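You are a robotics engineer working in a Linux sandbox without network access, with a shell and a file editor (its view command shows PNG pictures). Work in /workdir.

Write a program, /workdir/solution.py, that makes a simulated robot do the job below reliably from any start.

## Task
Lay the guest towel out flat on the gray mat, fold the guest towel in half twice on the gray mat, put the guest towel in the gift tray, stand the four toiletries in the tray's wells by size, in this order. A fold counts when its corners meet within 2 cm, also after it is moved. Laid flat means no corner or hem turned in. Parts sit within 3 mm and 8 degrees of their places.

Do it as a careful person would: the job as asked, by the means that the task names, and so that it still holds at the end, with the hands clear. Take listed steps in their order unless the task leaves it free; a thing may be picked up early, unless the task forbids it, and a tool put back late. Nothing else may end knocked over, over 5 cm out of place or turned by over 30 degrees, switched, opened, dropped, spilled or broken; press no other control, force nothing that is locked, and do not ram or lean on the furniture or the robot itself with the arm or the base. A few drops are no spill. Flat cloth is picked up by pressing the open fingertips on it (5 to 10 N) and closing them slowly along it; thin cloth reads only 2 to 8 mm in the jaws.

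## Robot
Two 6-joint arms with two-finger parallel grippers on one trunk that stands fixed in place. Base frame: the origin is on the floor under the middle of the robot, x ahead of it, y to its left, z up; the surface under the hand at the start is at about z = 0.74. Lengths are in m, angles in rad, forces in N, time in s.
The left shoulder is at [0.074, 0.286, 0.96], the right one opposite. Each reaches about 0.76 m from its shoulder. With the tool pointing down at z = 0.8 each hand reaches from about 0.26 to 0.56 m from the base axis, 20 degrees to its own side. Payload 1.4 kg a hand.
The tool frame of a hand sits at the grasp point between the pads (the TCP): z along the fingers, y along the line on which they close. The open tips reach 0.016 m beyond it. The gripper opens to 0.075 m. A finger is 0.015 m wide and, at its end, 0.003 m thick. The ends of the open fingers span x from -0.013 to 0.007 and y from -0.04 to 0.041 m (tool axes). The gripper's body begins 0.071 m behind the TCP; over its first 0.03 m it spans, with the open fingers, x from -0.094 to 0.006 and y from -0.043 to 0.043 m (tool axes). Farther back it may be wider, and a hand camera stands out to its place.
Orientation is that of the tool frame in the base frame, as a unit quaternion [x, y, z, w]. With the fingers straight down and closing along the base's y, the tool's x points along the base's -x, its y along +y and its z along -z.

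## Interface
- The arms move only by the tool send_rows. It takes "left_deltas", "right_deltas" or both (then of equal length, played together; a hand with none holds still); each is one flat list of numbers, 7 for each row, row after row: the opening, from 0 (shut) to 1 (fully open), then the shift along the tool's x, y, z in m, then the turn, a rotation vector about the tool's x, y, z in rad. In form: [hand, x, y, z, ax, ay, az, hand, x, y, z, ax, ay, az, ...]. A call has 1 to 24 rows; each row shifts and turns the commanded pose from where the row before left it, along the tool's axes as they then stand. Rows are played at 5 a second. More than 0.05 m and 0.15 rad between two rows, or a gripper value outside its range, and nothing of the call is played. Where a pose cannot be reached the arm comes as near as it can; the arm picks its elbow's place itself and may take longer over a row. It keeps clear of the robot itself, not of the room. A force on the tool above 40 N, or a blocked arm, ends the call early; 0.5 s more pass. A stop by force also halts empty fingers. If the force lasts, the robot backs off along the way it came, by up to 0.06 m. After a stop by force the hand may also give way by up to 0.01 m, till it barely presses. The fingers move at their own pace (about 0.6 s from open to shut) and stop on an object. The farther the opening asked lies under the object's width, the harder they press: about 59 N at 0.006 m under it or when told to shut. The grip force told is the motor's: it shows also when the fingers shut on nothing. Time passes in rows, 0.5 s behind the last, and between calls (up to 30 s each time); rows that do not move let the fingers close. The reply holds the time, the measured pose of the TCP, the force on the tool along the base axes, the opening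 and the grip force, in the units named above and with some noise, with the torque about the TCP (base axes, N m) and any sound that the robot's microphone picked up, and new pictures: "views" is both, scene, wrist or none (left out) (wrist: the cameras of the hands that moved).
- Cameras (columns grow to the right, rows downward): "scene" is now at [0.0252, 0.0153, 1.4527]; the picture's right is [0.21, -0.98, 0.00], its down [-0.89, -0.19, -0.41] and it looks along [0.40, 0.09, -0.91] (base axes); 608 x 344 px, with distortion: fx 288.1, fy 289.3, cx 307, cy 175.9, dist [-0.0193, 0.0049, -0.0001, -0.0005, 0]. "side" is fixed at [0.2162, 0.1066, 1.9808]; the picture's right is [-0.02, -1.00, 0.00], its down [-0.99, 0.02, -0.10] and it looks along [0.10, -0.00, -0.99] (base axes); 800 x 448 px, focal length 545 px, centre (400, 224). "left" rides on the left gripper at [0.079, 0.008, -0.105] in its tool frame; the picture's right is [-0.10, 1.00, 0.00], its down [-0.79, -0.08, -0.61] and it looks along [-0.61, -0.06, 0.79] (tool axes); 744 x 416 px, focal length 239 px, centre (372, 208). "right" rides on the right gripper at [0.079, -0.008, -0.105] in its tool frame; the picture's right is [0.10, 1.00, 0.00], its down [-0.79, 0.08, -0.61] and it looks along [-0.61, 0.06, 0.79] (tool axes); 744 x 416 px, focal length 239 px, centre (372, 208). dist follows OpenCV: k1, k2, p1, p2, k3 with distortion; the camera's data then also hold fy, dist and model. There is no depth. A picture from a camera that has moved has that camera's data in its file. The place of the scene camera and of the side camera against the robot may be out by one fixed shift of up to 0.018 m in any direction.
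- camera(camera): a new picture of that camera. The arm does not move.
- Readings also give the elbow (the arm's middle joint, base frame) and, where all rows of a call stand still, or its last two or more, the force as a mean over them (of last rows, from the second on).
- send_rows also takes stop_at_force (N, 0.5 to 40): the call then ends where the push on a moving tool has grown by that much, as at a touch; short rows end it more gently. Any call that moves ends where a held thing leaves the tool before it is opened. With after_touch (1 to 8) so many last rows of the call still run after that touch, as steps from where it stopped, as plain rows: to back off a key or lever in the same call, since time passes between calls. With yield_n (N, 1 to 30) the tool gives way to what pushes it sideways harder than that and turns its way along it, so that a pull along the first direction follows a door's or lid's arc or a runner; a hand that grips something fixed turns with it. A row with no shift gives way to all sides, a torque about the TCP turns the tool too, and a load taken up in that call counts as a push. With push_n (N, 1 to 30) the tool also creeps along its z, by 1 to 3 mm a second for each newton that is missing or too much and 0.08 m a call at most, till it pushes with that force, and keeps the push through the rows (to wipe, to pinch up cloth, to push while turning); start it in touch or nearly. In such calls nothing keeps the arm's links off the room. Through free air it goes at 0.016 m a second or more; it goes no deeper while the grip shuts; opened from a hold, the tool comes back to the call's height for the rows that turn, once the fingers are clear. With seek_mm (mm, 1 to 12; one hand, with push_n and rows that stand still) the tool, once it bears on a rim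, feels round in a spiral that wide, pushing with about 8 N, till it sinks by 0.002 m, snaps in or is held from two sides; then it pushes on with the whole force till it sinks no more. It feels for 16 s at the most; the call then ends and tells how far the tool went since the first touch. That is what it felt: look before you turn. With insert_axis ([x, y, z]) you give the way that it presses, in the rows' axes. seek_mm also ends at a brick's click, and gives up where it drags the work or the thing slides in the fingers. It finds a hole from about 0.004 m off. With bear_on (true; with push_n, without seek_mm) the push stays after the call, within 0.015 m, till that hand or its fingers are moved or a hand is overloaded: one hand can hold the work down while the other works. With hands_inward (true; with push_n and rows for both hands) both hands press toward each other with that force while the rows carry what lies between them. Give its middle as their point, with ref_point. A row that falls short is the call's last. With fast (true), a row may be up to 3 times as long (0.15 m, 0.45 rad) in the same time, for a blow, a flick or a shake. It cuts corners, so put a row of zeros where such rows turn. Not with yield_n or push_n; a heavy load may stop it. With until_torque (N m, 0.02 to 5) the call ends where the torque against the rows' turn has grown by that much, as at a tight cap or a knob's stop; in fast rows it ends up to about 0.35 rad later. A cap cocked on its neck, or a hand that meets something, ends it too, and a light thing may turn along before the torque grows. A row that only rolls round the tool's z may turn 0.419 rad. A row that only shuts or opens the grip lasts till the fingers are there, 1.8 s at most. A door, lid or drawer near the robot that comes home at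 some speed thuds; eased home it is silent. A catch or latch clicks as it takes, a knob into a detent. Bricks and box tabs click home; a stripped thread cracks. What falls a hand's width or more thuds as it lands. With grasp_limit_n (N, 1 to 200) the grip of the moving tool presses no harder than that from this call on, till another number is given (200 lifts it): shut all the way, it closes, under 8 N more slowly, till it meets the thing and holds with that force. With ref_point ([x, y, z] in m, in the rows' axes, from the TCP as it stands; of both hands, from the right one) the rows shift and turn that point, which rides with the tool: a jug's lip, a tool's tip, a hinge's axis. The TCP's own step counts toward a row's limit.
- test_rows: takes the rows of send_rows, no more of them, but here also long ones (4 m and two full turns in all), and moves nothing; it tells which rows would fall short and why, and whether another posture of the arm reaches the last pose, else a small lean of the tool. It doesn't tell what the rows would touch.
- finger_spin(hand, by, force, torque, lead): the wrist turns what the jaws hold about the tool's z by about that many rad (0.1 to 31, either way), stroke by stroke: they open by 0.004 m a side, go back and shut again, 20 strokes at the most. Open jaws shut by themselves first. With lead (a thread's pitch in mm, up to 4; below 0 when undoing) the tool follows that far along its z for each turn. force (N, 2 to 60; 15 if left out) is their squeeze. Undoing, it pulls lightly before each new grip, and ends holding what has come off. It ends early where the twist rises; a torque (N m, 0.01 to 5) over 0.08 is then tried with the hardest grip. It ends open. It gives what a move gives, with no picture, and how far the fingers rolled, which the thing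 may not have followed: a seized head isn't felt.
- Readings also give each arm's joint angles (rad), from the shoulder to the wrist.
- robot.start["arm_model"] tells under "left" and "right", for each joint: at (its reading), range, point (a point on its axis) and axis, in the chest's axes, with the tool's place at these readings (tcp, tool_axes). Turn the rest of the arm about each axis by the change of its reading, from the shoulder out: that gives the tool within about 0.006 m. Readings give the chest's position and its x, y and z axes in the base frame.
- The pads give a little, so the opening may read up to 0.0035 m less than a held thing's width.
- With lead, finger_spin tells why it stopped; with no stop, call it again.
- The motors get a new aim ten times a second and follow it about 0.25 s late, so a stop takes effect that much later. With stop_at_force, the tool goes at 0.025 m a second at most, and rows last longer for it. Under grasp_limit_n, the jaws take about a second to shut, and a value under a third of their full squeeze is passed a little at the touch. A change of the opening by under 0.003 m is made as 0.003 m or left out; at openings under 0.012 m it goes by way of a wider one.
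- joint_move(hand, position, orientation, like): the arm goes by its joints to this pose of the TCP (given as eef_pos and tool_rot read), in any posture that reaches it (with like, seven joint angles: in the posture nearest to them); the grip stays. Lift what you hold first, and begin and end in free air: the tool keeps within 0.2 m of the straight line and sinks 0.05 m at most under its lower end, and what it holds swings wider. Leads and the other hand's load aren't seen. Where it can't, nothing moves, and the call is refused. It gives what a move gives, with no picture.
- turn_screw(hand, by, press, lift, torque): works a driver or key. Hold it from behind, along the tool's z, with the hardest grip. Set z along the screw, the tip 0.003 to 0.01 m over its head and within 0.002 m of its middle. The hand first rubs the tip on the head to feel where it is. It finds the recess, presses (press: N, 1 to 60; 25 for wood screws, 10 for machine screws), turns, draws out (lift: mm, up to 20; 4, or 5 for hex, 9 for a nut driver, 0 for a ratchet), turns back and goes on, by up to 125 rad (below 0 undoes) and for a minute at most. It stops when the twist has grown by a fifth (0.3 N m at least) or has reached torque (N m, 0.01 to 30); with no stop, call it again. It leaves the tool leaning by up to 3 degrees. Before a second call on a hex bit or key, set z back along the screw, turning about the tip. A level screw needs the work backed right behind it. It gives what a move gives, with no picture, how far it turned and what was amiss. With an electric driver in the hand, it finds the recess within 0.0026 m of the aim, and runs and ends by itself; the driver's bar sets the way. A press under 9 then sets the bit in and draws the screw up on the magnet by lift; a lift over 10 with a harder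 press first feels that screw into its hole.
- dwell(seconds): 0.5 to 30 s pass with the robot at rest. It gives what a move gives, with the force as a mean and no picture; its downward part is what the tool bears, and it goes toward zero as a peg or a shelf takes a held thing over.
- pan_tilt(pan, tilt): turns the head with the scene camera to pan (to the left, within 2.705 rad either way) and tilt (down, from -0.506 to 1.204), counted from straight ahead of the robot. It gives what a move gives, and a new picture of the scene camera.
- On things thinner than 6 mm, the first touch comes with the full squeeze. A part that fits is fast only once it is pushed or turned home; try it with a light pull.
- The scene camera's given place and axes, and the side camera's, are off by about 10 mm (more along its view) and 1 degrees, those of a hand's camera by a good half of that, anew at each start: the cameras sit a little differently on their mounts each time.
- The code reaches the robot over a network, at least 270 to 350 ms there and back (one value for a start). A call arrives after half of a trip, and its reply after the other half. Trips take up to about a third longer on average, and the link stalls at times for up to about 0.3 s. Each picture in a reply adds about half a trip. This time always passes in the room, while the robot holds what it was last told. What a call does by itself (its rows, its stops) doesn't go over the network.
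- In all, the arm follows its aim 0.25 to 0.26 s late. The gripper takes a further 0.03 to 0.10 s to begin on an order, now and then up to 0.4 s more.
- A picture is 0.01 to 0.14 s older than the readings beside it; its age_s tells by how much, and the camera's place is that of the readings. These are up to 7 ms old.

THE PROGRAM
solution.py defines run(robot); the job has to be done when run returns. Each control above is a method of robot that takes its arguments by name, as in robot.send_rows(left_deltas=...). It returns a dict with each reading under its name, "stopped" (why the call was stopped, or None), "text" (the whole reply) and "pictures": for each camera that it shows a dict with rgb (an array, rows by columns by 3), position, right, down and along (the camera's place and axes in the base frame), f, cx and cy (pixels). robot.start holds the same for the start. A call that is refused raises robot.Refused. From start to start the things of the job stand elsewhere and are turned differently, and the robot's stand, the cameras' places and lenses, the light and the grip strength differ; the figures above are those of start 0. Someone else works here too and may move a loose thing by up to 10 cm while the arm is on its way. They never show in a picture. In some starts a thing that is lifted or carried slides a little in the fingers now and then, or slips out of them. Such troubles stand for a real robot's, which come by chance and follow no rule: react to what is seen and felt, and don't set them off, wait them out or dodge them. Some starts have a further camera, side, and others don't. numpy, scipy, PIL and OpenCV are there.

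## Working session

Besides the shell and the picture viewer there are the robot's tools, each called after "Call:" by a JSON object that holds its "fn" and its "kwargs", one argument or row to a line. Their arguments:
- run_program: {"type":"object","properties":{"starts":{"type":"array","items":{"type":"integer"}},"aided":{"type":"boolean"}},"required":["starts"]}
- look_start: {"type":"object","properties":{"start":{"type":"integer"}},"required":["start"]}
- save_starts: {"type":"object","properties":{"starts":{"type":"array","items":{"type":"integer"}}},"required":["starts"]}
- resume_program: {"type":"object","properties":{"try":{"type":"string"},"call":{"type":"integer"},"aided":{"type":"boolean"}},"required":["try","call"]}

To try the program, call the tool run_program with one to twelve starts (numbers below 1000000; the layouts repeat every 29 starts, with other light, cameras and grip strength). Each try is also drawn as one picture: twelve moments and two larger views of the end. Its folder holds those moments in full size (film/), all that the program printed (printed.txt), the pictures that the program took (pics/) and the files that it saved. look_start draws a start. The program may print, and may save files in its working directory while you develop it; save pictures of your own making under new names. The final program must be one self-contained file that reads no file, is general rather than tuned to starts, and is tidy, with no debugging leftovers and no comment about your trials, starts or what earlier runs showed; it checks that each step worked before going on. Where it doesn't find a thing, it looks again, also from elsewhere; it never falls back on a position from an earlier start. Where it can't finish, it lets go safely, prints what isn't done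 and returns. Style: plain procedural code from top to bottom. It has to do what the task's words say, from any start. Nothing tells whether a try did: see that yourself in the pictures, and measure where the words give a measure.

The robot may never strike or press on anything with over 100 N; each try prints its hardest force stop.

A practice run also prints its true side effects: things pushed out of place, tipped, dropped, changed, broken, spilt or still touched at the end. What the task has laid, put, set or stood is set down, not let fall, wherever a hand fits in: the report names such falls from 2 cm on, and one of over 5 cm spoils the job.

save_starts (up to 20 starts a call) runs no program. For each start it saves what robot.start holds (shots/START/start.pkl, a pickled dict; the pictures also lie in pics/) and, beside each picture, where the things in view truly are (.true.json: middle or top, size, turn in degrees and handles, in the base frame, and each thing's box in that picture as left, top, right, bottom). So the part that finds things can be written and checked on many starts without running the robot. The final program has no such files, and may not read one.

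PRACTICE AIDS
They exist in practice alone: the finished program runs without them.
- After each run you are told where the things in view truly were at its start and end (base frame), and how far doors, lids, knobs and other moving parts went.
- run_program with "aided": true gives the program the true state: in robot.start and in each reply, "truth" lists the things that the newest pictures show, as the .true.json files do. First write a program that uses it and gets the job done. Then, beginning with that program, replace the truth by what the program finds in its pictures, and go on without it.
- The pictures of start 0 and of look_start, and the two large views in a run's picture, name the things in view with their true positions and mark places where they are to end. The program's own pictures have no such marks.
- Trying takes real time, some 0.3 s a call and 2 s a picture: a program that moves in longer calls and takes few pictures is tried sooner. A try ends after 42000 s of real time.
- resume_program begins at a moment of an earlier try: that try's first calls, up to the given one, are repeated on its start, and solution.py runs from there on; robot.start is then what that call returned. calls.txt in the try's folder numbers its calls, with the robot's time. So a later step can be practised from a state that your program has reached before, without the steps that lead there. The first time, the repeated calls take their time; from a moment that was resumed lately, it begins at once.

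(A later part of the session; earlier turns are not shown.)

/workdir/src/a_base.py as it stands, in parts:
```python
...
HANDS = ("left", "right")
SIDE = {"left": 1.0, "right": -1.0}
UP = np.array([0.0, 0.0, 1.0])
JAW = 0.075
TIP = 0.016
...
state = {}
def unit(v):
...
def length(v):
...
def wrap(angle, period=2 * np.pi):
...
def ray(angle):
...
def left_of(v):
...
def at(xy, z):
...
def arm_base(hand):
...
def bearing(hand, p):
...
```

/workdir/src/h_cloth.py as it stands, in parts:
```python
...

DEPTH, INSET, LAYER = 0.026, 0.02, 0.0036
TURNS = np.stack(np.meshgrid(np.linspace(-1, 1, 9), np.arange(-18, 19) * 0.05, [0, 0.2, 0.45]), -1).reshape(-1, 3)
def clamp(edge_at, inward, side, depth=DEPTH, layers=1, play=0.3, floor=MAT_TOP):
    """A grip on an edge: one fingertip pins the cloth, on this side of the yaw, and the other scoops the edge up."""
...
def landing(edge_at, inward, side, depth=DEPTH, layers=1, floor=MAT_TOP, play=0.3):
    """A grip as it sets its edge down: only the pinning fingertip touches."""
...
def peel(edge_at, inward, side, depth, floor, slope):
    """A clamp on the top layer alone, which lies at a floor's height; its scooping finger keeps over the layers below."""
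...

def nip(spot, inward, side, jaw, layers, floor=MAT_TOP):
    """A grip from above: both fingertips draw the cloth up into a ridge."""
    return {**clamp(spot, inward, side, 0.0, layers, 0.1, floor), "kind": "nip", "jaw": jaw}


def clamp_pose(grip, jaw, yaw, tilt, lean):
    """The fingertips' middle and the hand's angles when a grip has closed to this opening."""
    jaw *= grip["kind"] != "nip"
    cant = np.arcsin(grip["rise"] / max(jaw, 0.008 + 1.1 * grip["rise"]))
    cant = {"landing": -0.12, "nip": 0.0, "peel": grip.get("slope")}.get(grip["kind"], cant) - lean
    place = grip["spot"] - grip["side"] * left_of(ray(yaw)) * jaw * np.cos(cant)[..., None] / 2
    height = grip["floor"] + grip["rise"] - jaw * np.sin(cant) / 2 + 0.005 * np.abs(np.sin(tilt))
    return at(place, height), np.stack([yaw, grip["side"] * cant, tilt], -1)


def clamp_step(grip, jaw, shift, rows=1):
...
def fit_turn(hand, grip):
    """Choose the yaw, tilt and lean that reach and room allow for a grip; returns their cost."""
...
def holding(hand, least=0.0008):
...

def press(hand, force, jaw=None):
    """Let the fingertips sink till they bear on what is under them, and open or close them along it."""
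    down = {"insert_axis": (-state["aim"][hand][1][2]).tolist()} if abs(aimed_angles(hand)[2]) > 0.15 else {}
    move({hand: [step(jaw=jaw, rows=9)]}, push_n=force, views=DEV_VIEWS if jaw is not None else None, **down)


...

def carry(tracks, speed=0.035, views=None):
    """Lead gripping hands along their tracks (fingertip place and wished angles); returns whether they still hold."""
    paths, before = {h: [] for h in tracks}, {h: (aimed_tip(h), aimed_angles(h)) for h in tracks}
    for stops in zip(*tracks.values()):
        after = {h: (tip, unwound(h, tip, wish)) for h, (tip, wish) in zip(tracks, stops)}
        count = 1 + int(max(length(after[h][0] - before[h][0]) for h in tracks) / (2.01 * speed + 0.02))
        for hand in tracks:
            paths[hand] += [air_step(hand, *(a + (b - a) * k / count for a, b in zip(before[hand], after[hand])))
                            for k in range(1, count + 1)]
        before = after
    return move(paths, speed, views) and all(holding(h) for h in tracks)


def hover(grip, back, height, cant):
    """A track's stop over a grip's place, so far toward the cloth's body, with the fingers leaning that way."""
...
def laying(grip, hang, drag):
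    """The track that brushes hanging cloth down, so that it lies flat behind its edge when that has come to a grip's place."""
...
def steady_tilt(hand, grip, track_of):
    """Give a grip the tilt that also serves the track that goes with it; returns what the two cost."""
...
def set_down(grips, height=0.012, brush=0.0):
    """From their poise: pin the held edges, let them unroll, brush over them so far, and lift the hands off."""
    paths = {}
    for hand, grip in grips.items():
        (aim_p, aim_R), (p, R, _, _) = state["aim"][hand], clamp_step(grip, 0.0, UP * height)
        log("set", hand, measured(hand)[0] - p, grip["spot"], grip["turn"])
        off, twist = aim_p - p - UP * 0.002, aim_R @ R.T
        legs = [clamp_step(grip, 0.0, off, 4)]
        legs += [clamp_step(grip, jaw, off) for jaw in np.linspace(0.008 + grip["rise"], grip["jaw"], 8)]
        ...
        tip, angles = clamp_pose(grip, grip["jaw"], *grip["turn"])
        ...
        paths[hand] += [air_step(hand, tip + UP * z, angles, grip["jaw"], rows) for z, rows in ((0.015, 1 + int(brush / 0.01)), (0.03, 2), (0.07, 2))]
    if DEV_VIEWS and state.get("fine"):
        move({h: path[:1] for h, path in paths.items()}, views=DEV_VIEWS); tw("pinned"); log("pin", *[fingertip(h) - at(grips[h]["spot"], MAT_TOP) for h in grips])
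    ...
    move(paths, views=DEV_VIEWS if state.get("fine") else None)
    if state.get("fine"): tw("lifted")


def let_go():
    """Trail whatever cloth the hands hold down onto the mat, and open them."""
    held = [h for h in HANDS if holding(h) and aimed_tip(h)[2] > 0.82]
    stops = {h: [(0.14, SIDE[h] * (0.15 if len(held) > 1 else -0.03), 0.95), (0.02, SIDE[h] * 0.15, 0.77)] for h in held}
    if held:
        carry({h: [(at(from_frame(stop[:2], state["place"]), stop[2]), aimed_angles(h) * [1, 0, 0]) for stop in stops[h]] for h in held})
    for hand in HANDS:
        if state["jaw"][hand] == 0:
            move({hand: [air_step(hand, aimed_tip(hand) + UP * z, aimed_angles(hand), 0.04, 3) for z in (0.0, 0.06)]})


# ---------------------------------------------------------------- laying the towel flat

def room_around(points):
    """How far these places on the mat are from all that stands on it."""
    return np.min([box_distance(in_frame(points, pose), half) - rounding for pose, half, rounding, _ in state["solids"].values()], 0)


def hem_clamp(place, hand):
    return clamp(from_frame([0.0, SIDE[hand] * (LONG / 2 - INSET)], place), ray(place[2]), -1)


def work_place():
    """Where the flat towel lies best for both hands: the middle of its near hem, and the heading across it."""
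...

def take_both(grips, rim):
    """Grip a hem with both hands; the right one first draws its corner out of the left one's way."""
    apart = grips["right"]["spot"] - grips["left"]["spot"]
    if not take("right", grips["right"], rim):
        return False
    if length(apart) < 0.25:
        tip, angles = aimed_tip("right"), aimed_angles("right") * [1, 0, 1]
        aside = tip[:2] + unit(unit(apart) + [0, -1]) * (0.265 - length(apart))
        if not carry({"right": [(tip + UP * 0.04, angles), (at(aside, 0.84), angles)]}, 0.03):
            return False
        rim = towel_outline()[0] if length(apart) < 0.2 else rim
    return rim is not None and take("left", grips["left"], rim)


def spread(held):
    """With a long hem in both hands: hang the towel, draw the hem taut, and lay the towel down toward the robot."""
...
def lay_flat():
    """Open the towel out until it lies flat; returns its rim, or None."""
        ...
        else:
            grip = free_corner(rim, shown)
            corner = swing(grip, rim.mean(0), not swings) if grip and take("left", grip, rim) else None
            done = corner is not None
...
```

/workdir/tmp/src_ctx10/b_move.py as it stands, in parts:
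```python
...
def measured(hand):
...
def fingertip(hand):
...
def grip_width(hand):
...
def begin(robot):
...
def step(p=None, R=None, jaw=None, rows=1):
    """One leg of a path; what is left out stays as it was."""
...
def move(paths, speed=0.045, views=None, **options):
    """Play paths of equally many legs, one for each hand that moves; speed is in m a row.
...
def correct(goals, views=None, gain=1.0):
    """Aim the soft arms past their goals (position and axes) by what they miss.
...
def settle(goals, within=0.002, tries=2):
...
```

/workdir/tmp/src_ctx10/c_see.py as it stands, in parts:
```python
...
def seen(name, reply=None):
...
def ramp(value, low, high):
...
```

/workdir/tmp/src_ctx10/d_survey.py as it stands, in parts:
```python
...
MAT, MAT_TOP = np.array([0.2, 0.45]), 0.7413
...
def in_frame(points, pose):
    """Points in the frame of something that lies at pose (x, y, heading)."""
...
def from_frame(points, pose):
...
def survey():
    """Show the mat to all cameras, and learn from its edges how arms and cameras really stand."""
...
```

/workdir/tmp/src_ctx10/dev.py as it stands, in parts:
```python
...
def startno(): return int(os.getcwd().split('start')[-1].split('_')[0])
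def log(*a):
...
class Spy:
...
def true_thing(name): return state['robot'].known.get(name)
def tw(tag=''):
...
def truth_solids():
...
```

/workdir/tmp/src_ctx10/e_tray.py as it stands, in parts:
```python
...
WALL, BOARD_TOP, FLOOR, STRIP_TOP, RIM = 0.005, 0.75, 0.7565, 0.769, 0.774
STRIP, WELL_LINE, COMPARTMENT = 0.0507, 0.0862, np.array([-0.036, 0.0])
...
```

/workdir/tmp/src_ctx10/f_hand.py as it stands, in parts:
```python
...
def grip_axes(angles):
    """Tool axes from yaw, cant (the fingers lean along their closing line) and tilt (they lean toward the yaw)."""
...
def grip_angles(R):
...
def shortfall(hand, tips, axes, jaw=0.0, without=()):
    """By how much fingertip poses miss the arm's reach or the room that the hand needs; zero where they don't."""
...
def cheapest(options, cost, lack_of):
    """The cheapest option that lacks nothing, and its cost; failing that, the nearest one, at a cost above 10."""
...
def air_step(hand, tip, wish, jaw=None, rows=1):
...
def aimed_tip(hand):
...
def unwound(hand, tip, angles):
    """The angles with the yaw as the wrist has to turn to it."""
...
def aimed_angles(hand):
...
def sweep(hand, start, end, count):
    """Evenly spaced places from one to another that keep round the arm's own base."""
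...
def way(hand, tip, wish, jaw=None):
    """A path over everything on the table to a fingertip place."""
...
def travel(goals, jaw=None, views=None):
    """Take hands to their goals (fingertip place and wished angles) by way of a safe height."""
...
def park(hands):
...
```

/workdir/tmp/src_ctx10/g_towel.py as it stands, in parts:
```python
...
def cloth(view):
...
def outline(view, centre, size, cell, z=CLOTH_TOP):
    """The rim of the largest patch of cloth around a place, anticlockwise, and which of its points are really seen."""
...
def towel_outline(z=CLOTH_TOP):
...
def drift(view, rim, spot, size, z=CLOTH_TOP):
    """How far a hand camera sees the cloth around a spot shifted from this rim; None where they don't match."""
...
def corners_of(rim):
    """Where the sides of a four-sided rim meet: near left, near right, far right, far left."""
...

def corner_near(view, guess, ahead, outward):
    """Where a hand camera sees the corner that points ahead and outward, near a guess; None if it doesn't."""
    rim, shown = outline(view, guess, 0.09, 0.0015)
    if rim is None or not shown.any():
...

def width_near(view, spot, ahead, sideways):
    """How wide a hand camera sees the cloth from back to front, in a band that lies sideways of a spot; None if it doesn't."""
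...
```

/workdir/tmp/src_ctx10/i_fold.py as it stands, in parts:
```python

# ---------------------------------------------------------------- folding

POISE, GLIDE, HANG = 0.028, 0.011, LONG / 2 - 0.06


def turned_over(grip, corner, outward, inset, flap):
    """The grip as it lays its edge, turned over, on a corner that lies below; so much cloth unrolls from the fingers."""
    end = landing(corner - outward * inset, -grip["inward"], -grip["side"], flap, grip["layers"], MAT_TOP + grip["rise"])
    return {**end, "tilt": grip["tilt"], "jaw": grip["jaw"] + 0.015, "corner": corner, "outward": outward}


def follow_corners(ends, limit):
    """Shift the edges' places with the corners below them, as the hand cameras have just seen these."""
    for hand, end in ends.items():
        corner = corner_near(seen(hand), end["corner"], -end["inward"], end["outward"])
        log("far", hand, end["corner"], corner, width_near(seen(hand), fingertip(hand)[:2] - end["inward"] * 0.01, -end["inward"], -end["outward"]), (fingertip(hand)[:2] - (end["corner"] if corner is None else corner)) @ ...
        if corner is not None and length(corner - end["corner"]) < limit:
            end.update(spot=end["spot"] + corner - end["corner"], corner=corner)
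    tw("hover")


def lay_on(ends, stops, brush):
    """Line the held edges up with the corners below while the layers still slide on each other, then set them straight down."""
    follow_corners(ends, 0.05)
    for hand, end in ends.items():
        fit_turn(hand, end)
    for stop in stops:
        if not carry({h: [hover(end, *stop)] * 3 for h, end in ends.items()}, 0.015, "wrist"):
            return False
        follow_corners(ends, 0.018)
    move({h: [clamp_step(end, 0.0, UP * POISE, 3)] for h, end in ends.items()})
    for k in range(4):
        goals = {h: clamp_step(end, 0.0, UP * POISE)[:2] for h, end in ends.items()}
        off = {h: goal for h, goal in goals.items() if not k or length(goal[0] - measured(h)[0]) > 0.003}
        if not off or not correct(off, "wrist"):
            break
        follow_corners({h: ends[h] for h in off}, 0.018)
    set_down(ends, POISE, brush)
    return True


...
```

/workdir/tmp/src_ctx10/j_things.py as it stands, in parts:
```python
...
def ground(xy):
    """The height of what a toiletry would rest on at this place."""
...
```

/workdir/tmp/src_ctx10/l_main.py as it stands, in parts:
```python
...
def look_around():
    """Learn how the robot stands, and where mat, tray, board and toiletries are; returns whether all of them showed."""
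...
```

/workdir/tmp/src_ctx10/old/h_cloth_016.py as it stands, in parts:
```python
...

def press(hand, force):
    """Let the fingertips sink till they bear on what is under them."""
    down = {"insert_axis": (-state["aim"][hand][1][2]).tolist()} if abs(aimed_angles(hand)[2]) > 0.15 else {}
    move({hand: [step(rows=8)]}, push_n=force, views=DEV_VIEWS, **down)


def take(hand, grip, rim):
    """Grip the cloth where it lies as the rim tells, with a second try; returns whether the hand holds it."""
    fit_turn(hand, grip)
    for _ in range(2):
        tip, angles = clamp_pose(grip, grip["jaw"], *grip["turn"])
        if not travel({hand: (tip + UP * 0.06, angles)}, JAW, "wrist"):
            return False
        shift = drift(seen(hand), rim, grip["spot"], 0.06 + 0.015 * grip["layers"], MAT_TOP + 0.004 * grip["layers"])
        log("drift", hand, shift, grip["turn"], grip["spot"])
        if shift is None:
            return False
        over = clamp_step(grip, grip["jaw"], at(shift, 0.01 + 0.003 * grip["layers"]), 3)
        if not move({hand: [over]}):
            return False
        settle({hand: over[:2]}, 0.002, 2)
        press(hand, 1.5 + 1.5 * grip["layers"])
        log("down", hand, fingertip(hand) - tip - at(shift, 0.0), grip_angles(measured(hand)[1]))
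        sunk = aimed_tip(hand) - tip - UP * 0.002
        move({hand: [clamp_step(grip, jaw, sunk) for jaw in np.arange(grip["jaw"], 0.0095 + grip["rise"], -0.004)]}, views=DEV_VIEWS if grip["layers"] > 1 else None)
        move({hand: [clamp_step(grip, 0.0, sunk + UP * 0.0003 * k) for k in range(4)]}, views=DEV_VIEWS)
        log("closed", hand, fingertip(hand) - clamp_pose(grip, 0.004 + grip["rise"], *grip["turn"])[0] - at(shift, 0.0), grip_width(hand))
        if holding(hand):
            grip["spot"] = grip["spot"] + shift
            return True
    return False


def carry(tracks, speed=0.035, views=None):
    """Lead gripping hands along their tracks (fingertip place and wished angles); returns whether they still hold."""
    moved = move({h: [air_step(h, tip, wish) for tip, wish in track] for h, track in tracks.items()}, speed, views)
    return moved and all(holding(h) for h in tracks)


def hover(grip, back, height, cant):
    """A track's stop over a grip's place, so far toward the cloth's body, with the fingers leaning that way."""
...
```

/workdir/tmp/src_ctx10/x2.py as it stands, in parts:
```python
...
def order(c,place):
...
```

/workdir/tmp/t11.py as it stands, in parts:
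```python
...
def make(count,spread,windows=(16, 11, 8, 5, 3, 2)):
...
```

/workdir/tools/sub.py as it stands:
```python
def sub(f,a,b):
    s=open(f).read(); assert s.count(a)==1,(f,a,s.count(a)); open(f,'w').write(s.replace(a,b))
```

View /workdir/tmp/m.png

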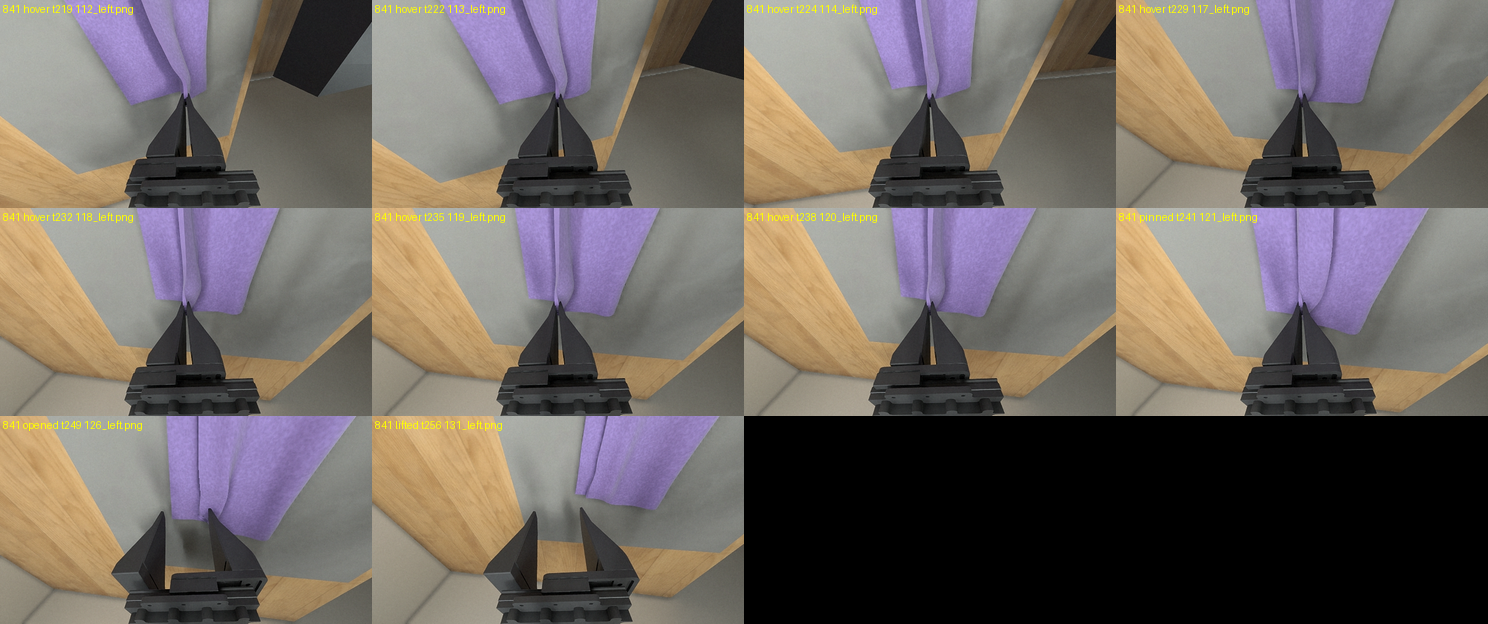

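```bash
cd /workdir; python - <<'E'
import sys; sys.path.insert(0,'tools')
from sub import sub
f='src/h_cloth.py'; s=open(f).read()
a=s.index('def nip('); b=s.index('def clamp_pose('); s=s[:a]+s[b:]
s=s.replace('''    jaw *= grip["kind"] != "nip"
''','').replace('"nip": 0.0, ','')
a=s.index('def press('); b=s.index('def carry(')
s=s[:a]+'''def press(hand, force):
    """Let the fingertips sink till they bear on what is under them."""
    down = {"insert_axis": (-state["aim"][hand][1][2]).tolist()} if abs(aimed_angles(hand)[2]) > 0.15 else {}
    move({hand: [step(rows=8)]}, push_n=force, **down)


def take(grips, rim):
    """Grip the cloth where it lies as the rim tells, with a second try; returns whether the hands hold it."""
    for least in (0.0022, 0.0012):
        if max(fit_turn(h, grip) for h, grip in grips.items()) > 14:
            return False
        poses = {h: clamp_pose(grip, grip["jaw"], *grip["turn"]) for h, grip in grips.items()}
        if not travel({h: (tip + UP * 0.06, angles) for h, (tip, angles) in poses.items()}, JAW, "wrist"):
            return False
        shifts, over, closing = {}, {}, {}
        for hand, grip in grips.items():
            stack = grip["floor"] + grip["rise"] - ground(grip["spot"])
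            shifts[hand] = drift(seen(hand), rim, grip["spot"], 0.06 + 4 * stack, grip["floor"] + grip["rise"])
            log("drift", hand, shifts[hand], grip["turn"], grip["spot"])
            if shifts[hand] is None:
                return False
            over[hand] = clamp_step(grip, grip["jaw"], at(shifts[hand], 0.007 + 0.65 * stack), 3)
        if not move({h: [leg] for h, leg in over.items()}):
            return False
        settle({h: leg[:2] for h, leg in over.items()}, 0.002, 2)
        for hand, grip in grips.items():
            press(hand, 6.5)
            tip, angles = poses[hand]
            log("down", hand, fingertip(hand) - tip - at(shifts[hand], 0.0), grip_angles(measured(hand)[1]), state["reply"][hand + "_ft_force"])
            sunk = aimed_tip(hand) - tip + at(-0.008 * ray(angles[0]) * np.sin(angles[2]), 0.001 - 0.002 * ramp(length(tip[:2] - arm_base(hand)), 0.22, 0.32))
            closing[hand] = [clamp_step(grip, jaw, sunk) for jaw in np.arange(grip["jaw"], 0.0085 + grip["rise"], -0.004)]
            closing[hand] += [clamp_step(grip, 0.0, sunk + UP * 0.0003 * k) for k in range(4)]
        move({h: legs[:-4] for h, legs in closing.items()})
        move({h: legs[-4:] for h, legs in closing.items()}, views=DEV_VIEWS)
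        for hand, grip in grips.items():
            if state["jaw"][hand] > 0 or state["reply"][hand + "_finger_force"] < 25:
                move({hand: [step(jaw=0.0), step(rows=2)]})
                log("squeeze", state["reply"][hand + "_finger_force"])
            log("closed", hand, fingertip(hand) - clamp_pose(grip, 0.004 + grip["rise"], *grip["turn"])[0] - at(shifts[hand], 0.0), grip_width(hand), state["reply"][hand + "_ft_force"])
            if holding(hand, least):
                grip["spot"] = grip["spot"] + shifts[hand]
            else:
                move({hand: [step(jaw=grip["jaw"], rows=4)]})
        grips = {h: grip for h, grip in grips.items() if not holding(h)}
        if not grips:
            return True
    return False


'''+s[b:]
a=s.index('def take_both('); b=s.index('def spread(')
s=s[:a]+'''def take_both(grips, rim):
    """Grip a hem with both hands; where its ends lie close, the right one first draws its end out of the left one's way."""
    apart = grips["right"]["spot"] - grips["left"]["spot"]
    if length(apart) > 0.25:
        return take(grips, rim)
    if not take({"right": grips["right"]}, rim):
        return False
    tip, angles = aimed_tip("right"), aimed_angles("right") * [1, 0, 1]
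    aside = tip[:2] + unit(unit(apart) + [0, -1]) * (0.265 - length(apart))
    return carry({"right": [(tip + UP * 0.04, angles), (at(aside, 0.84), angles)]}, 0.03) and take({"left": grips["left"]}, rim)


'''+s[b:]
s=s.replace('take("left", grip, rim) else None','take({"left": grip}, rim) else None')
a=s.index('    if DEV_VIEWS and state.get("fine"):'); b=s.index('def let_go(')
s=s[:a]+'''    if state.get("fine"):
        move({h: path[:10] for h, path in paths.items()}, views=DEV_VIEWS); tw("opened")
        paths = {h: path[10:] for h, path in paths.items()}
    move(paths)


def slip_out(grips, height=0.012):
    """From their poise: lower the held edges with the fingers aslant, open them a little, and draw them out from under the cloth."""
    paths = {}
    for hand, grip in grips.items():
        off = aimed_tip(hand) - clamp_pose(grip, 0.004 + grip["rise"], *grip["turn"])[0] - UP * height
        yaw, tilt, _ = grip["turn"]
        rest = grip["floor"] + 0.6 * (grip["floor"] - ground(grip["spot"])) + 0.002
        paths[hand] = []
        for out, up, jaw, rows in ((0.0, 0.015, 0.0, 5), (0.0, 0.0, 0.0, 4), (0.0, 0.0, 0.016 + grip["rise"], 3),
                                   (grip["depth"], 0.002, 0.016 + grip["rise"], 7), (grip["depth"] + 0.015, 0.012, 0.03, 2), (grip["depth"] + 0.02, 0.07, 0.04, 2)):
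            lower = at(grip["spot"] - grip["inward"] * (out + grip["rise"]), rest + up) + off
            tip = lower + (at(grip["inward"], 0.0) * np.cos(SLANT) + UP * np.sin(SLANT)) * max(jaw, grip["rise"]) / 2
            paths[hand].append(air_step(hand, tip, (yaw, grip["side"] * SLANT, tilt), jaw, rows))
    move({h: path[:3] for h, path in paths.items()}, views=DEV_VIEWS); tw("opened")
    move({h: path[3:] for h, path in paths.items()})


'''+s[b:]
s=s.replace('DEPTH, INSET, LAYER = 0.026, 0.02, 0.0036','DEPTH, INSET, LAYER, SLANT = 0.026, 0.02, 0.0036, 0.75')
open(f,'w').write(s)
sub('src/g_towel.py','''def corner_near(view, guess, ahead, outward):''','''def corner_near(view, guess, ahead, outward, z):''')
sub('src/g_towel.py','''outline(view, guess, 0.09, 0.0015)''','''outline(view, guess, 0.09, 0.0015, z)''')
s=open('src/g_towel.py').read(); s=s[:s.index('def width_near')].rstrip()+'''


def packet_pose(rim, expected):
    """The middle and heading of a four-sided rim, the heading nearest to an expected one, and half its length and width."""
    angle = expected + wrap(np.radians(cv2.minAreaRect(rim.astype(np.float32))[2]) - expected, np.pi / 2)
    low, high = np.percentile(in_frame(rim, np.array([0.0, 0.0, angle])), [2, 98], axis=0)
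    return np.append(from_frame((low + high) / 2, np.array([0.0, 0.0, angle])), angle), (high - low) / 2
'''; open('src/g_towel.py','w').write(s)
open('src/f_hand.py','a').write('''

def peek_pose(hand, eye, target):
    """The fingertip place and angles with which a hand's camera shows a target from a place, and their cost."""
    angles = np.stack(np.meshgrid(bearing(hand, eye) + np.linspace(-1.9, 1.9, 27), np.linspace(-0.6, 0.6, 5),
                                  np.linspace(-0.6, 0.7, 14)), -1).reshape(-1, 3)
    axes = grip_axes(angles)
    sight = (target - eye) @ axes
    tips = eye - axes @ [0.079, 0.008 * SIDE[hand], -0.105 - TIP]
    cost = 5 * np.abs(np.arctan2(-sight[:, 0], sight[:, 2]) - 0.25) + (sight[:, 1] / length(sight)) ** 2 * 2
    cost += np.abs(angles - aimed_angles(hand) * [1, 0, 0]) @ [0.1, 0.5, 0.2]
    best, price = cheapest(np.arange(len(cost)), cost, lambda k: shortfall(hand, tips[k], axes[k], JAW))
    return (tips[best], angles[best]), price
''')
open('src/i_fold.py','w').write('''

# ---------------------------------------------------------------- folding

POISE = 0.028


def laid_on(corner, target, inward, outward, side, inset, flap, layers, floor):
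    """A grip as it lays its corner on a target near the corner below; so much cloth unrolls from the fingers."""
    end = landing(target - outward * inset, inward, side, flap, layers, floor)
    return {**end, "corner": corner, "outward": outward}


def turned_over(grip, corner, outward, inset, flap):
    """The grip as it lays its edge, turned over, on a corner that lies below."""
    end = laid_on(corner, corner, -grip["inward"], outward, -grip["side"], inset, flap, grip["layers"], MAT_TOP + grip["rise"])
    return {**end, "tilt": grip["tilt"], "jaw": grip["jaw"] + 0.015}


def follow_corners(ends, limit):
    """Shift the edges' places with the corners below them, as the hand cameras have just seen these."""
    for hand, end in ends.items():
        level = end["floor"] + 0.5 * (end["floor"] - ground(end["spot"])) - 0.002
        corner = corner_near(seen(hand), end["corner"], -end["inward"], end["outward"], level)
        log("far", hand, end["corner"], corner, (fingertip(hand)[:2] - (end["corner"] if corner is None else corner)) @ end["inward"], fingertip(hand)[2] - MAT_TOP)
        if corner is not None and length(corner - end["corner"]) < limit:
            end.update(spot=end["spot"] + corner - end["corner"], corner=corner)
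    tw("hover")


def lay_on(ends, stops, brush, first=0.05, rounds=3):
    """Line the held edges up with the corners below while the layers still slide on each other, then set them straight down."""
    follow_corners(ends, first)
    for hand, end in ends.items():
        fit_turn(hand, end)
    for stop in stops:
        if not carry({h: [hover(end, *stop)] * 3 for h, end in ends.items()}, 0.015, "wrist"):
            return False
        follow_corners(ends, 0.018)
    move({h: [clamp_step(end, 0.0, UP * POISE, 3)] for h, end in ends.items()})
    for k in range(rounds):
        goals = {h: clamp_step(end, 0.0, UP * POISE)[:2] for h, end in ends.items()}
        off = {h: goal for h, goal in goals.items() if not k or length(goal[0] - measured(h)[0]) > 0.003}
        if not off or not correct(off, "wrist"):
            break
        follow_corners({h: ends[h] for h in off}, 0.018)
    if brush is None:
        slip_out(ends, POISE)
    else:
        set_down(ends, POISE, brush)
    return True


def first_fold(rim):
    """Lift the near hem, which draws the far one within reach, and lay it on that.

    The upper layer is laid a little to the left: it will be the inner one of the second fold, and has less far to go."""
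    near_left, near_right, far_right, far_left = corners_of(rim)
    along = unit(near_left - near_right)
    ahead, grips, ends = -left_of(along), {}, {}

    def track_of(grip):
        return [hover(grip, *stop) for stop in ((0.0, 0.03, 0.3), (-0.02, 0.15, 0.2), (0.0, 0.11, 0.0), (0.04, 0.075, -0.3))]
    for hand, corner in (("right", near_right), ("left", near_left)):
        grips[hand] = clamp(corner - SIDE[hand] * along * V["inset"], ahead, -1, play=0.15)
        steady_tilt(hand, grips[hand], track_of)
    if not take(grips, rim) or not carry({h: track_of(grip) + track_of(grip)[-1:] for h, grip in grips.items()}, 0.025, "wrist"):
        return False
    for hand, grip in grips.items():
        outward = SIDE[hand] * along
        ends[hand] = turned_over(grip, grip["spot"] + ahead * 0.135 + outward * V["inset"], outward, V["inset"] - 0.003 - SIDE[hand] * V["glide"], 0.038)
    return lay_on(ends, ((0.034, 0.042, 0.3), (0.006, 0.058, 0.1)), 0.035)


def mend_first_fold(rim, corners):
    """Take upper corners again and lay them anew; each hand's entry holds its upper and its lower corner."""
    near_left, near_right, far_right, far_left = corners_of(rim)
    along = unit(far_left - far_right)
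    inward, grips, ends = left_of(along), {}, {}
    for hand, (upper, lower) in corners.items():
        outward = SIDE[hand] * along
        grips[hand] = peel(upper - outward * V["inset"], inward, 1, DEPTH, MAT_TOP + LAYER, V["slope2"])
        ends[hand] = laid_on(lower, lower + along * V["glide"], inward, outward, 1, V["inset"] - 0.003, 0.036, 1, MAT_TOP + LAYER)
        ends[hand]["jaw"] = grips[hand]["jaw"] + 0.015
    if not take(grips, rim):
        return False
    tw("peeled")
    if not carry({h: [hover(grip, *stop) for stop in ((0.004, 0.02, 0.1), (0.02, 0.045, 0.1), (0.02, 0.045, 0.1))] for h, grip in grips.items()}, 0.015, "wrist"):
        return False
    for hand, end in ends.items():
        end["tilt"] = grips[hand]["turn"][1]
    return lay_on(ends, ((0.006, 0.058, 0.1),), 0.035, 0.025)


def second_fold(rim):
    """Lay the strip's right end on its left one."""
    near_left, near_right, far_right, far_left = corners_of(rim)
    along = unit(far_left - far_right)
    grip = clamp(far_right + unit(near_right - far_right) * V["from2"], along, 1, V["depth2"], 2, play=0.15)
    span = length(far_left - far_right) - grip["depth"]

    def track_of(grip):
        return [hover(grip, *stop) for stop in ((0.012, 0.035, 0.5), (0.06, 0.045, 0.4), (0.45 * span, 0.06, 0.0), (span - 0.095, 0.06, -0.35))]
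    log("fold2", steady_tilt("left", grip, track_of))
    if not take({"left": grip}, rim) or not carry({"left": track_of(grip) + track_of(grip)[-1:]}, 0.025, "wrist"):
        return False
    end = turned_over(grip, far_left, -left_of(along), V["from2"] - 0.003, grip["depth"] + (0.02 if V["brush2"] else 0.012))
    return lay_on({"left": end}, ((0.004, 0.06, 0.1),), V["brush2"])


def mend_packet(rim, pose, top, target, outer, layers):
    """Take the top layers' corner, which lies askew of the others, and lay it on a target; outer is the corner that the others make."""
    options, floor = [], ground(pose[:2]) + LAYER * (4 - layers)
    for inward, outward in ((-ray(pose[2]), -left_of(ray(pose[2]))), (left_of(ray(pose[2])), ray(pose[2]))):
        for hand in HANDS:
            for side in (1, -1):
                grip = {**peel(top - outward * V["inset"], inward, side, DEPTH + 0.006 * (layers - 1), floor, V["slope4"] + 0.08 * (layers - 1)), "layers": layers, "rise": LAYER * layers}
                options.append((fit_turn(hand, grip) + 60 * min((target - top) @ inward, 0.01), hand, grip, outward))
    cost, hand, grip, outward = min(options, key=lambda option: option[0])
    log("mend", hand, cost, grip["inward"], grip["side"], grip["turn"], target - top, layers)
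    if not take({hand: grip}, rim):
        return False
    tw("peeled")
    if not carry({hand: [hover(grip, *stop) for stop in ((0.002, 0.015, 0.1), (0.004, 0.03, 0.1), (0.004, 0.03, 0.1))]}, 0.015, "wrist"):
        return False
    end = laid_on(outer, target, grip["inward"], outward, grip["side"], V["inset"] - 0.003, grip["depth"] + 0.006, layers, floor)
    return lay_on({hand: {**end, "tilt": grip["turn"][1], "jaw": grip["jaw"] + 0.01}}, (), 0.03, 0.02, 1)


def packet_grip(make, pose, half, how, **rest):
    """A grip on the folded towel near its stack of corners; its frame's x runs to the open end, and the corners lie to the right."""
    edge, aside, depth, side = how
    spot, inward = ([half[0], -aside], pose[2] + np.pi) if edge == "end" else ([aside, -half[1]], pose[2] + np.pi / 2)
    return make(from_frame(spot, pose), ray(inward), side, depth, 4, play=0.1, **rest)


def hang_of(half, how):
    return 2 * half[0 if how[0] == "end" else 1] - how[2] - 0.01


def into_tray(half, how):
    """The grip as it sets the folded towel down in the middle of the tray's compartment, the towel's pose there, and what that costs."""
    options = []
    for lie in state["tray"][2] + np.array([0.5, -0.5]) * np.pi:
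        pose = np.append(from_frame(COMPARTMENT, state["tray"]), lie)
        end = packet_grip(landing, pose, half, how, floor=FLOOR)
        roll = abs(wrap(end["yaw"] - bearing("left", end["spot"])))
        options.append((steady_tilt("left", end, lambda end: laying(end, hang_of(half, how), V["drag"])) + 0.3 * roll, end, pose))
    log("into", [(round(c, 2), l["turn"], l["spot"]) for c, l, _ in options])
    return min(options, key=lambda option: option[0])


def carry_packet(rim, pose, half, how, end):
    """Hang the folded towel up by all its layers near the corners, which keeps these together, and lay it down as the end grip tells."""
    grip, hang = {**packet_grip(clamp, pose, half, how), "tilt": end["turn"][1]}, hang_of(half, how)
    if not take({"left": grip}, rim):
        return False
    tw("nipped")
    track = laying(end, hang, V["drag"])
    (top, wish), far = track[0], length(end["spot"] - grip["spot"]) > 0.1
    high = max(solid[3] for solid in state["solids"].values()) * far + hang + 0.035
    high = max(high, top[2])
    lift = [hover(grip, *stop) for stop in ((0.005, 0.04, 0.6), (0.25 * hang, 0.7 * hang, 0.4), (0.7 * hang, hang + 0.02, 0.2), (0.8 * hang, high - MAT_TOP, 0.0))]
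    if not carry({"left": lift}, 0.03):
        return False
    first = aimed_angles("left")
    places = sweep("left", aimed_tip("left"), at(top, high), 4)
    if far and not carry({"left": [(place, first + (unwound("left", top, wish) - first) * k / 4) for k, place in enumerate(places)]}, 0.04):
        return False
    if not carry({"left": track[:1] * 4}, 0.03, DEV_BOTH):
        return False
    tw("over4")
    if not carry({"left": track}, 0.022):
        return False
    move({"left": [clamp_step(end, 0.0, UP * 0.012, 3)]})
    set_down({"left": end}, 0.012, V["brush3"])
    return True
''')
open('src/x12.py','w').write('''
DEV_VIEWS,DEV_SCENE,DEV_BOTH=None,None,'both'
def now(): return state['reply']['time_s']
def fake(): return 'fake' in os.getcwd()
def inspect(corners,z,tag,side=False):
    for name,out,up in [('top',0.03,0.17)]+[('side',0.15,0.15)]*side:
        goals={h:peek_pose(h,at(c+d*out,z+up),at(c-d*0.012,z)) for h,(c,d) in corners.items()}
        log('peek',{h:round(g[1],2) for h,g in goals.items()})
        goals={h:g[0] for h,g in goals.items() if g[1]<10}
        if goals: travel(goals,JAW,'wrist'); tw(name+tag)
def after(tag,z):
    park(HANDS); rim,shown=towel_outline(z); return rim,tw(tag)
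def look_packet(tag,heading_,order,tray=False):
    rim,c=after(tag,0.772 if tray else 0.757); pose,half=packet_pose(rim,heading_); log('packet',pose,half)
    return rim,pose,half,c[order][:,:2]
def peek_packet(pose,c,tray,side=False):
    d=unit(ray(pose[2])-left_of(ray(pose[2]))); z=(FLOOR if tray else MAT_TOP)+0.018; m=c.mean(0)
    hand=min(HANDS,key=lambda h:peek_pose(h,at(m+d*0.03,z+0.17),at(m-d*0.012,z))[1]+length(m-arm_base(h)))
    inspect({hand:(m,d)},z,'4',side)
def span(c): return length(c[:,None]-c).max()
def fix(rim,pose,half,c,order,tray,goes):
    for k in range(goes):
        e1=c[:3].mean(0)-c[3]; e2=c[:2].mean(0)-c[2:].mean(0)
        s1=span(np.vstack([c[:3],c[3]+e1])); s2=span(np.vstack([c[:2],c[2:]+e2])); n=1 if s1<s2+0.003 else 2
        if span(c)<V['good'] and not fake() or min(s1,s2)>span(c)-0.003 and not fake() or span(c)>0.075 and not fake() or now()>V['end']: break
        local=in_frame(c[:4-n],pose); outer=from_frame([local[:,0].max(),local[:,1].min()],pose); t=in_frame(c[4-n:],pose)
        top=c[3] if n==1 else from_frame([t[:,0].max(),t[:,1].min()],pose)
        if not mend_packet(rim,pose,top,top+(e1 if n==1 else e2),outer,n): log('MISS'); let_go()
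        rim,pose,half,c=look_packet('after mend%d'%n,pose[2],order,tray); peek_packet(pose,c,tray); 
    return rim,pose,half,c
def run(robot):
    global V,DEV_VIEWS
    n=startno(); robot=Spy(robot); begin(robot); v=n//29%12; state['late']=290
    E=lambda a:('end',a,0.05,-1); H=lambda a:('hem',a,0.045,1)
    V=dict(glide=0.016,inset=(0.011,0.02,0.011)[v%3],brush2=(0.04,None)[v%2],from2=0.03,depth2=0.035,slope2=(0.1,0.05,0.0)[v//4],slope4=(0.05,-0.06,-0.16)[v//2%3],
           drag=0.01,brush3=(0.04,0.0)[v//6],hows=[(E(0.01),H(0.0)),(H(0.035),E(0.025)),(E(0.025),H(0.035)),(H(0.0),E(0.01))][v%4],good=0.016,end=500); log(V)
    if fake(): survey(); truth_solids()
    else: log('survey',look_around(),state.get('mat'),state.get('tray'),true_thing('gift tray'),state['solids'].get('board'),true_thing('black prep board'))
    state['place']=work_place(); log('place',state['place'])
    rim=lay_flat()
    if rim is None: return
    log('FLAT'); state['fine']=True; DEV_VIEWS='wrist'
    if not first_fold(rim): return log('MISS')
    rim,c=after('fold1',0.749); y=np.argsort(c[:,1]); R=y[:2][np.argsort(c[y[:2],2])]; L=y[2:][np.argsort(c[y[2:],2])]; order=[L[0],L[1],R[1],R[0]]
    if fake(): order=[3,3,2,2]
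    for k in range(3):
        pairs={'left':(c[order[1],:2],c[order[0],:2]),'right':(c[order[2],:2],c[order[3],:2])}
        inspect({h:((u+l)/2,unit([1,SIDE[h]])) for h,(u,l) in pairs.items()},0.75,'2')
        bad={h:(u,l) for h,(u,l) in pairs.items() if length(u-l-[0,0.008])>(0.008 if k==0 else 0.011) or fake()}
        if not bad or k==2 or now()>V['end']-190: break
        if not mend_first_fold(rim,bad): log('MISS'); let_go()
        rim,c=after('mend1 '+' '.join(bad),0.749)
    if not second_fold(rim): return log('MISS')
    rim,pose,half,c=look_packet('fold2',np.pi/2,order); peek_packet(pose,c,False,True)
    rim,pose,half,c=fix(rim,pose,half,c,order,False,2 if now()<V['end']-170 else 1)
    if now()<V['end']-110 or fake():
        how=V['hows'][0]; log('op',how); end=packet_grip(landing,pose,half,how); steady_tilt('left',end,lambda e:laying(e,hang_of(half,how),V['drag']))
        if not carry_packet(rim,pose,half,how,end): log('MISS'); let_go()
        rim,pose,half,c=look_packet('after '+how[0],pose[2],order); peek_packet(pose,c,False)
        if now()<V['end']-110: rim,pose,half,c=fix(rim,pose,half,c,order,False,1)
    if now()>V['end']: return
    how=V['hows'][1]; log('op',how); cost,end,goal=into_tray(half,how)
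    if not carry_packet(rim,pose,half,how,end): return log('MISS')
    rim,pose,half,c=look_packet('after tray '+how[0],goal[2],order,True); log('lies',in_frame(pose,state['tray'])-COMPARTMENT,wrap(pose[2]-goal[2])); peek_packet(pose,c,True)
    fix(rim,pose,half,c,order,True,2)
''')
E
sed -i "s/^    m=re.match.*//" /dev/null; tools/build.sh a_base b_move c_see d_survey e_tray f_hand g_towel h_cloth i_fold j_things k_wells l_main dev x12; python tools/undef.py; PAT='MISS|anchor|into|peek|mend |stretch' python tools/fake.py 1044 1074 2>&1 | cut -c1-220 | tail -60
```

```text
2199 solution.py
undefined set() unused {'note', '__getattr__', 'restore', 'next_job', 'rec', 'stand_toiletries', '__init__'}
  call 70 right margin -0.033 room 0.002 [0.39  0.27  0.756] [ 1.   1.5  0.4  0.5  1.2 -0.3]
1044 ok sim 480 calls 190 real 10
[24] anchor [0.2999 0.0928 0.1993] [-0.0913 -0.286 ] 0.0 [0.1993 0.     0.    ]
[62] stretch 0.018 -3.316347196857805e-12
[63] stretch 0.009 -3.2498448376827582e-12
[65] stretch 0.0 -3.015532268335619e-12
[121] peek {'left': np.float64(0.22), 'right': np.float64(0.23)}
[160] peek {'left': np.float64(0.21), 'right': np.float64(11.42)}
[199] peek {'left': np.float64(0.21), 'right': np.float64(11.42)}
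[236] peek {'left': np.float64(0.22)}
[239] peek {'left': np.float64(0.84)}
[242] mend left -10.97999765976196 [-0. -1.] -1 [-0.  0.  0.] [0.0001 0.183 ] 2
[271] peek {'left': np.float64(0.22)}
[275] mend left -10.97999765976196 [-0. -1.] -1 [-0.  0.  0.] [0.0001 0.183 ] 2
[304] peek {'left': np.float64(0.22)}
[340] peek {'left': np.float64(0.22)}
[344] mend left -10.97999765976196 [-0. -1.] -1 [-0.  0.  0.] [0.0001 0.183 ] 2
[373] peek {'left': np.float64(0.22)}
[376] into [(np.float64(0.49), array([0. , 0. , 0.2]), array([ 0.401 , -0.0954])), (np.float64(13.28), array([-3.0416, -0.45  ,  0.45  ]), array([ 0.401 , -0.0526]))]
[414] peek {'left': np.float64(0.16)}
[417] mend left -0.00716879500809009 [-1. -0.] 1 [-4.7124  0.      0.    ] [0.0001 0.183 ] 2
[445] peek {'left': np.float64(0.16)}
  call 15 left margin 0.624 room -0.0 [0.272 0.158 0.836] [0.2 0.2 2.3 0.5 1.  0.3]
  call 112 left margin 0.105 room -0.002 [0.381 0.489 0.755] [-0.4  1.2  1.   1.4  2.   1.1]
1074 ok sim 444 calls 176 real 10
[24] anchor [0.2549 0.1367 0.1974] [-0.1372 -0.24  ] 0.39 [ 0.1974 -0.15    0.45  ]
[63] stretch 0.018 1.7186252421197423e-13
[64] stretch 0.009 -1.973921026632297e-12
[66] stretch 0.0 5.192513086171857e-13
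[123] peek {'left': np.float64(0.28), 'right': np.float64(0.68)}
[162] peek {'left': np.float64(0.29), 'right': np.float64(22.54)}
[164] MISS
[167] peek {'left': np.float64(0.29), 'right': np.float64(22.54)}
[202] peek {'left': np.float64(0.23)}
[205] peek {'left': np.float64(1.2)}
[210] mend left -10.979963129514235 [-0. -1.] -1 [-0.  0.  0.] [0.0005 0.183 ] 2
[239] peek {'left': np.float64(0.23)}
[242] mend left -10.979963129514235 [-0. -1.] -1 [-0.  0.  0.] [0.0005 0.183 ] 2
[271] peek {'left': np.float64(0.23)}
[306] peek {'left': np.float64(0.23)}
[309] mend left -10.979963129514235 [-0. -1.] -1 [-0.  0.  0.] [0.0005 0.183 ] 2
[338] peek {'left': np.float64(0.23)}
[341] into [(np.float64(0.36), array([4.7124, 0.    , 0.    ]), array([0.444, 0.023])), (np.float64(0.96), array([ 1.4958, -0.25  ,  0.    ]), array([0.358, 0.073]))]
[380] peek {'left': np.float64(0.13)}
[383] mend left -0.028454780053459583 [-1. -0.] 1 [-4.7124  0.      0.    ] [0.0005 0.183 ] 2sed: couldn't edit /dev/null: not a regular file
```

```bash
cd /workdir; python - <<'E'
import sys; sys.path.insert(0,'tools')
from sub import sub
sub('src/i_fold.py','60 * min((target - top) @ inward, 0.01)','60 * np.clip((target - top) @ inward, -0.03, 0.01)')
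sub('src/h_cloth.py','def press(hand, force):','def press(hand, force, rows):')
sub('src/h_cloth.py','[step(rows=8)]}, push_n','[step(rows=rows)]}, push_n')
sub('src/h_cloth.py','press(hand, 6.5)','press(hand, 6.5, 8 + int((grip["floor"] + grip["rise"] - ground(grip["spot"])) / 0.004))')
print([1044+29*v+l for v,l in enumerate([3,1,6,10,15,12,8,18,21,24,25,28])])
E
tools/build.sh a_base b_move c_see d_survey e_tray f_hand g_towel h_cloth i_fold j_things k_wells l_main dev x12; PAT='MISS' python tools/fake.py 1047 1112 | tail
```

```text
[1047, 1074, 1108, 1141, 1175, 1201, 1226, 1265, 1297, 1329, 1359, 1391]
2199 solution.py
  call 139 left margin 0.128 room -0.001 [0.38  0.415 0.756] [-0.3  1.1  1.2  1.4  2.   1.3]
1047 ok sim 450 calls 176 real 11
[164] MISS
  call 112 left margin 0.119 room -0.0 [0.361 0.572 0.756] [-0.9  1.3  0.8  1.4  1.  -0.9]
  call 139 left margin 0.119 room -0.002 [0.379 0.539 0.756] [-0.5  1.3  0.9  1.4  2.2  1.1]
1112 ok sim 456 calls 177 real 11
[165] MISS
```

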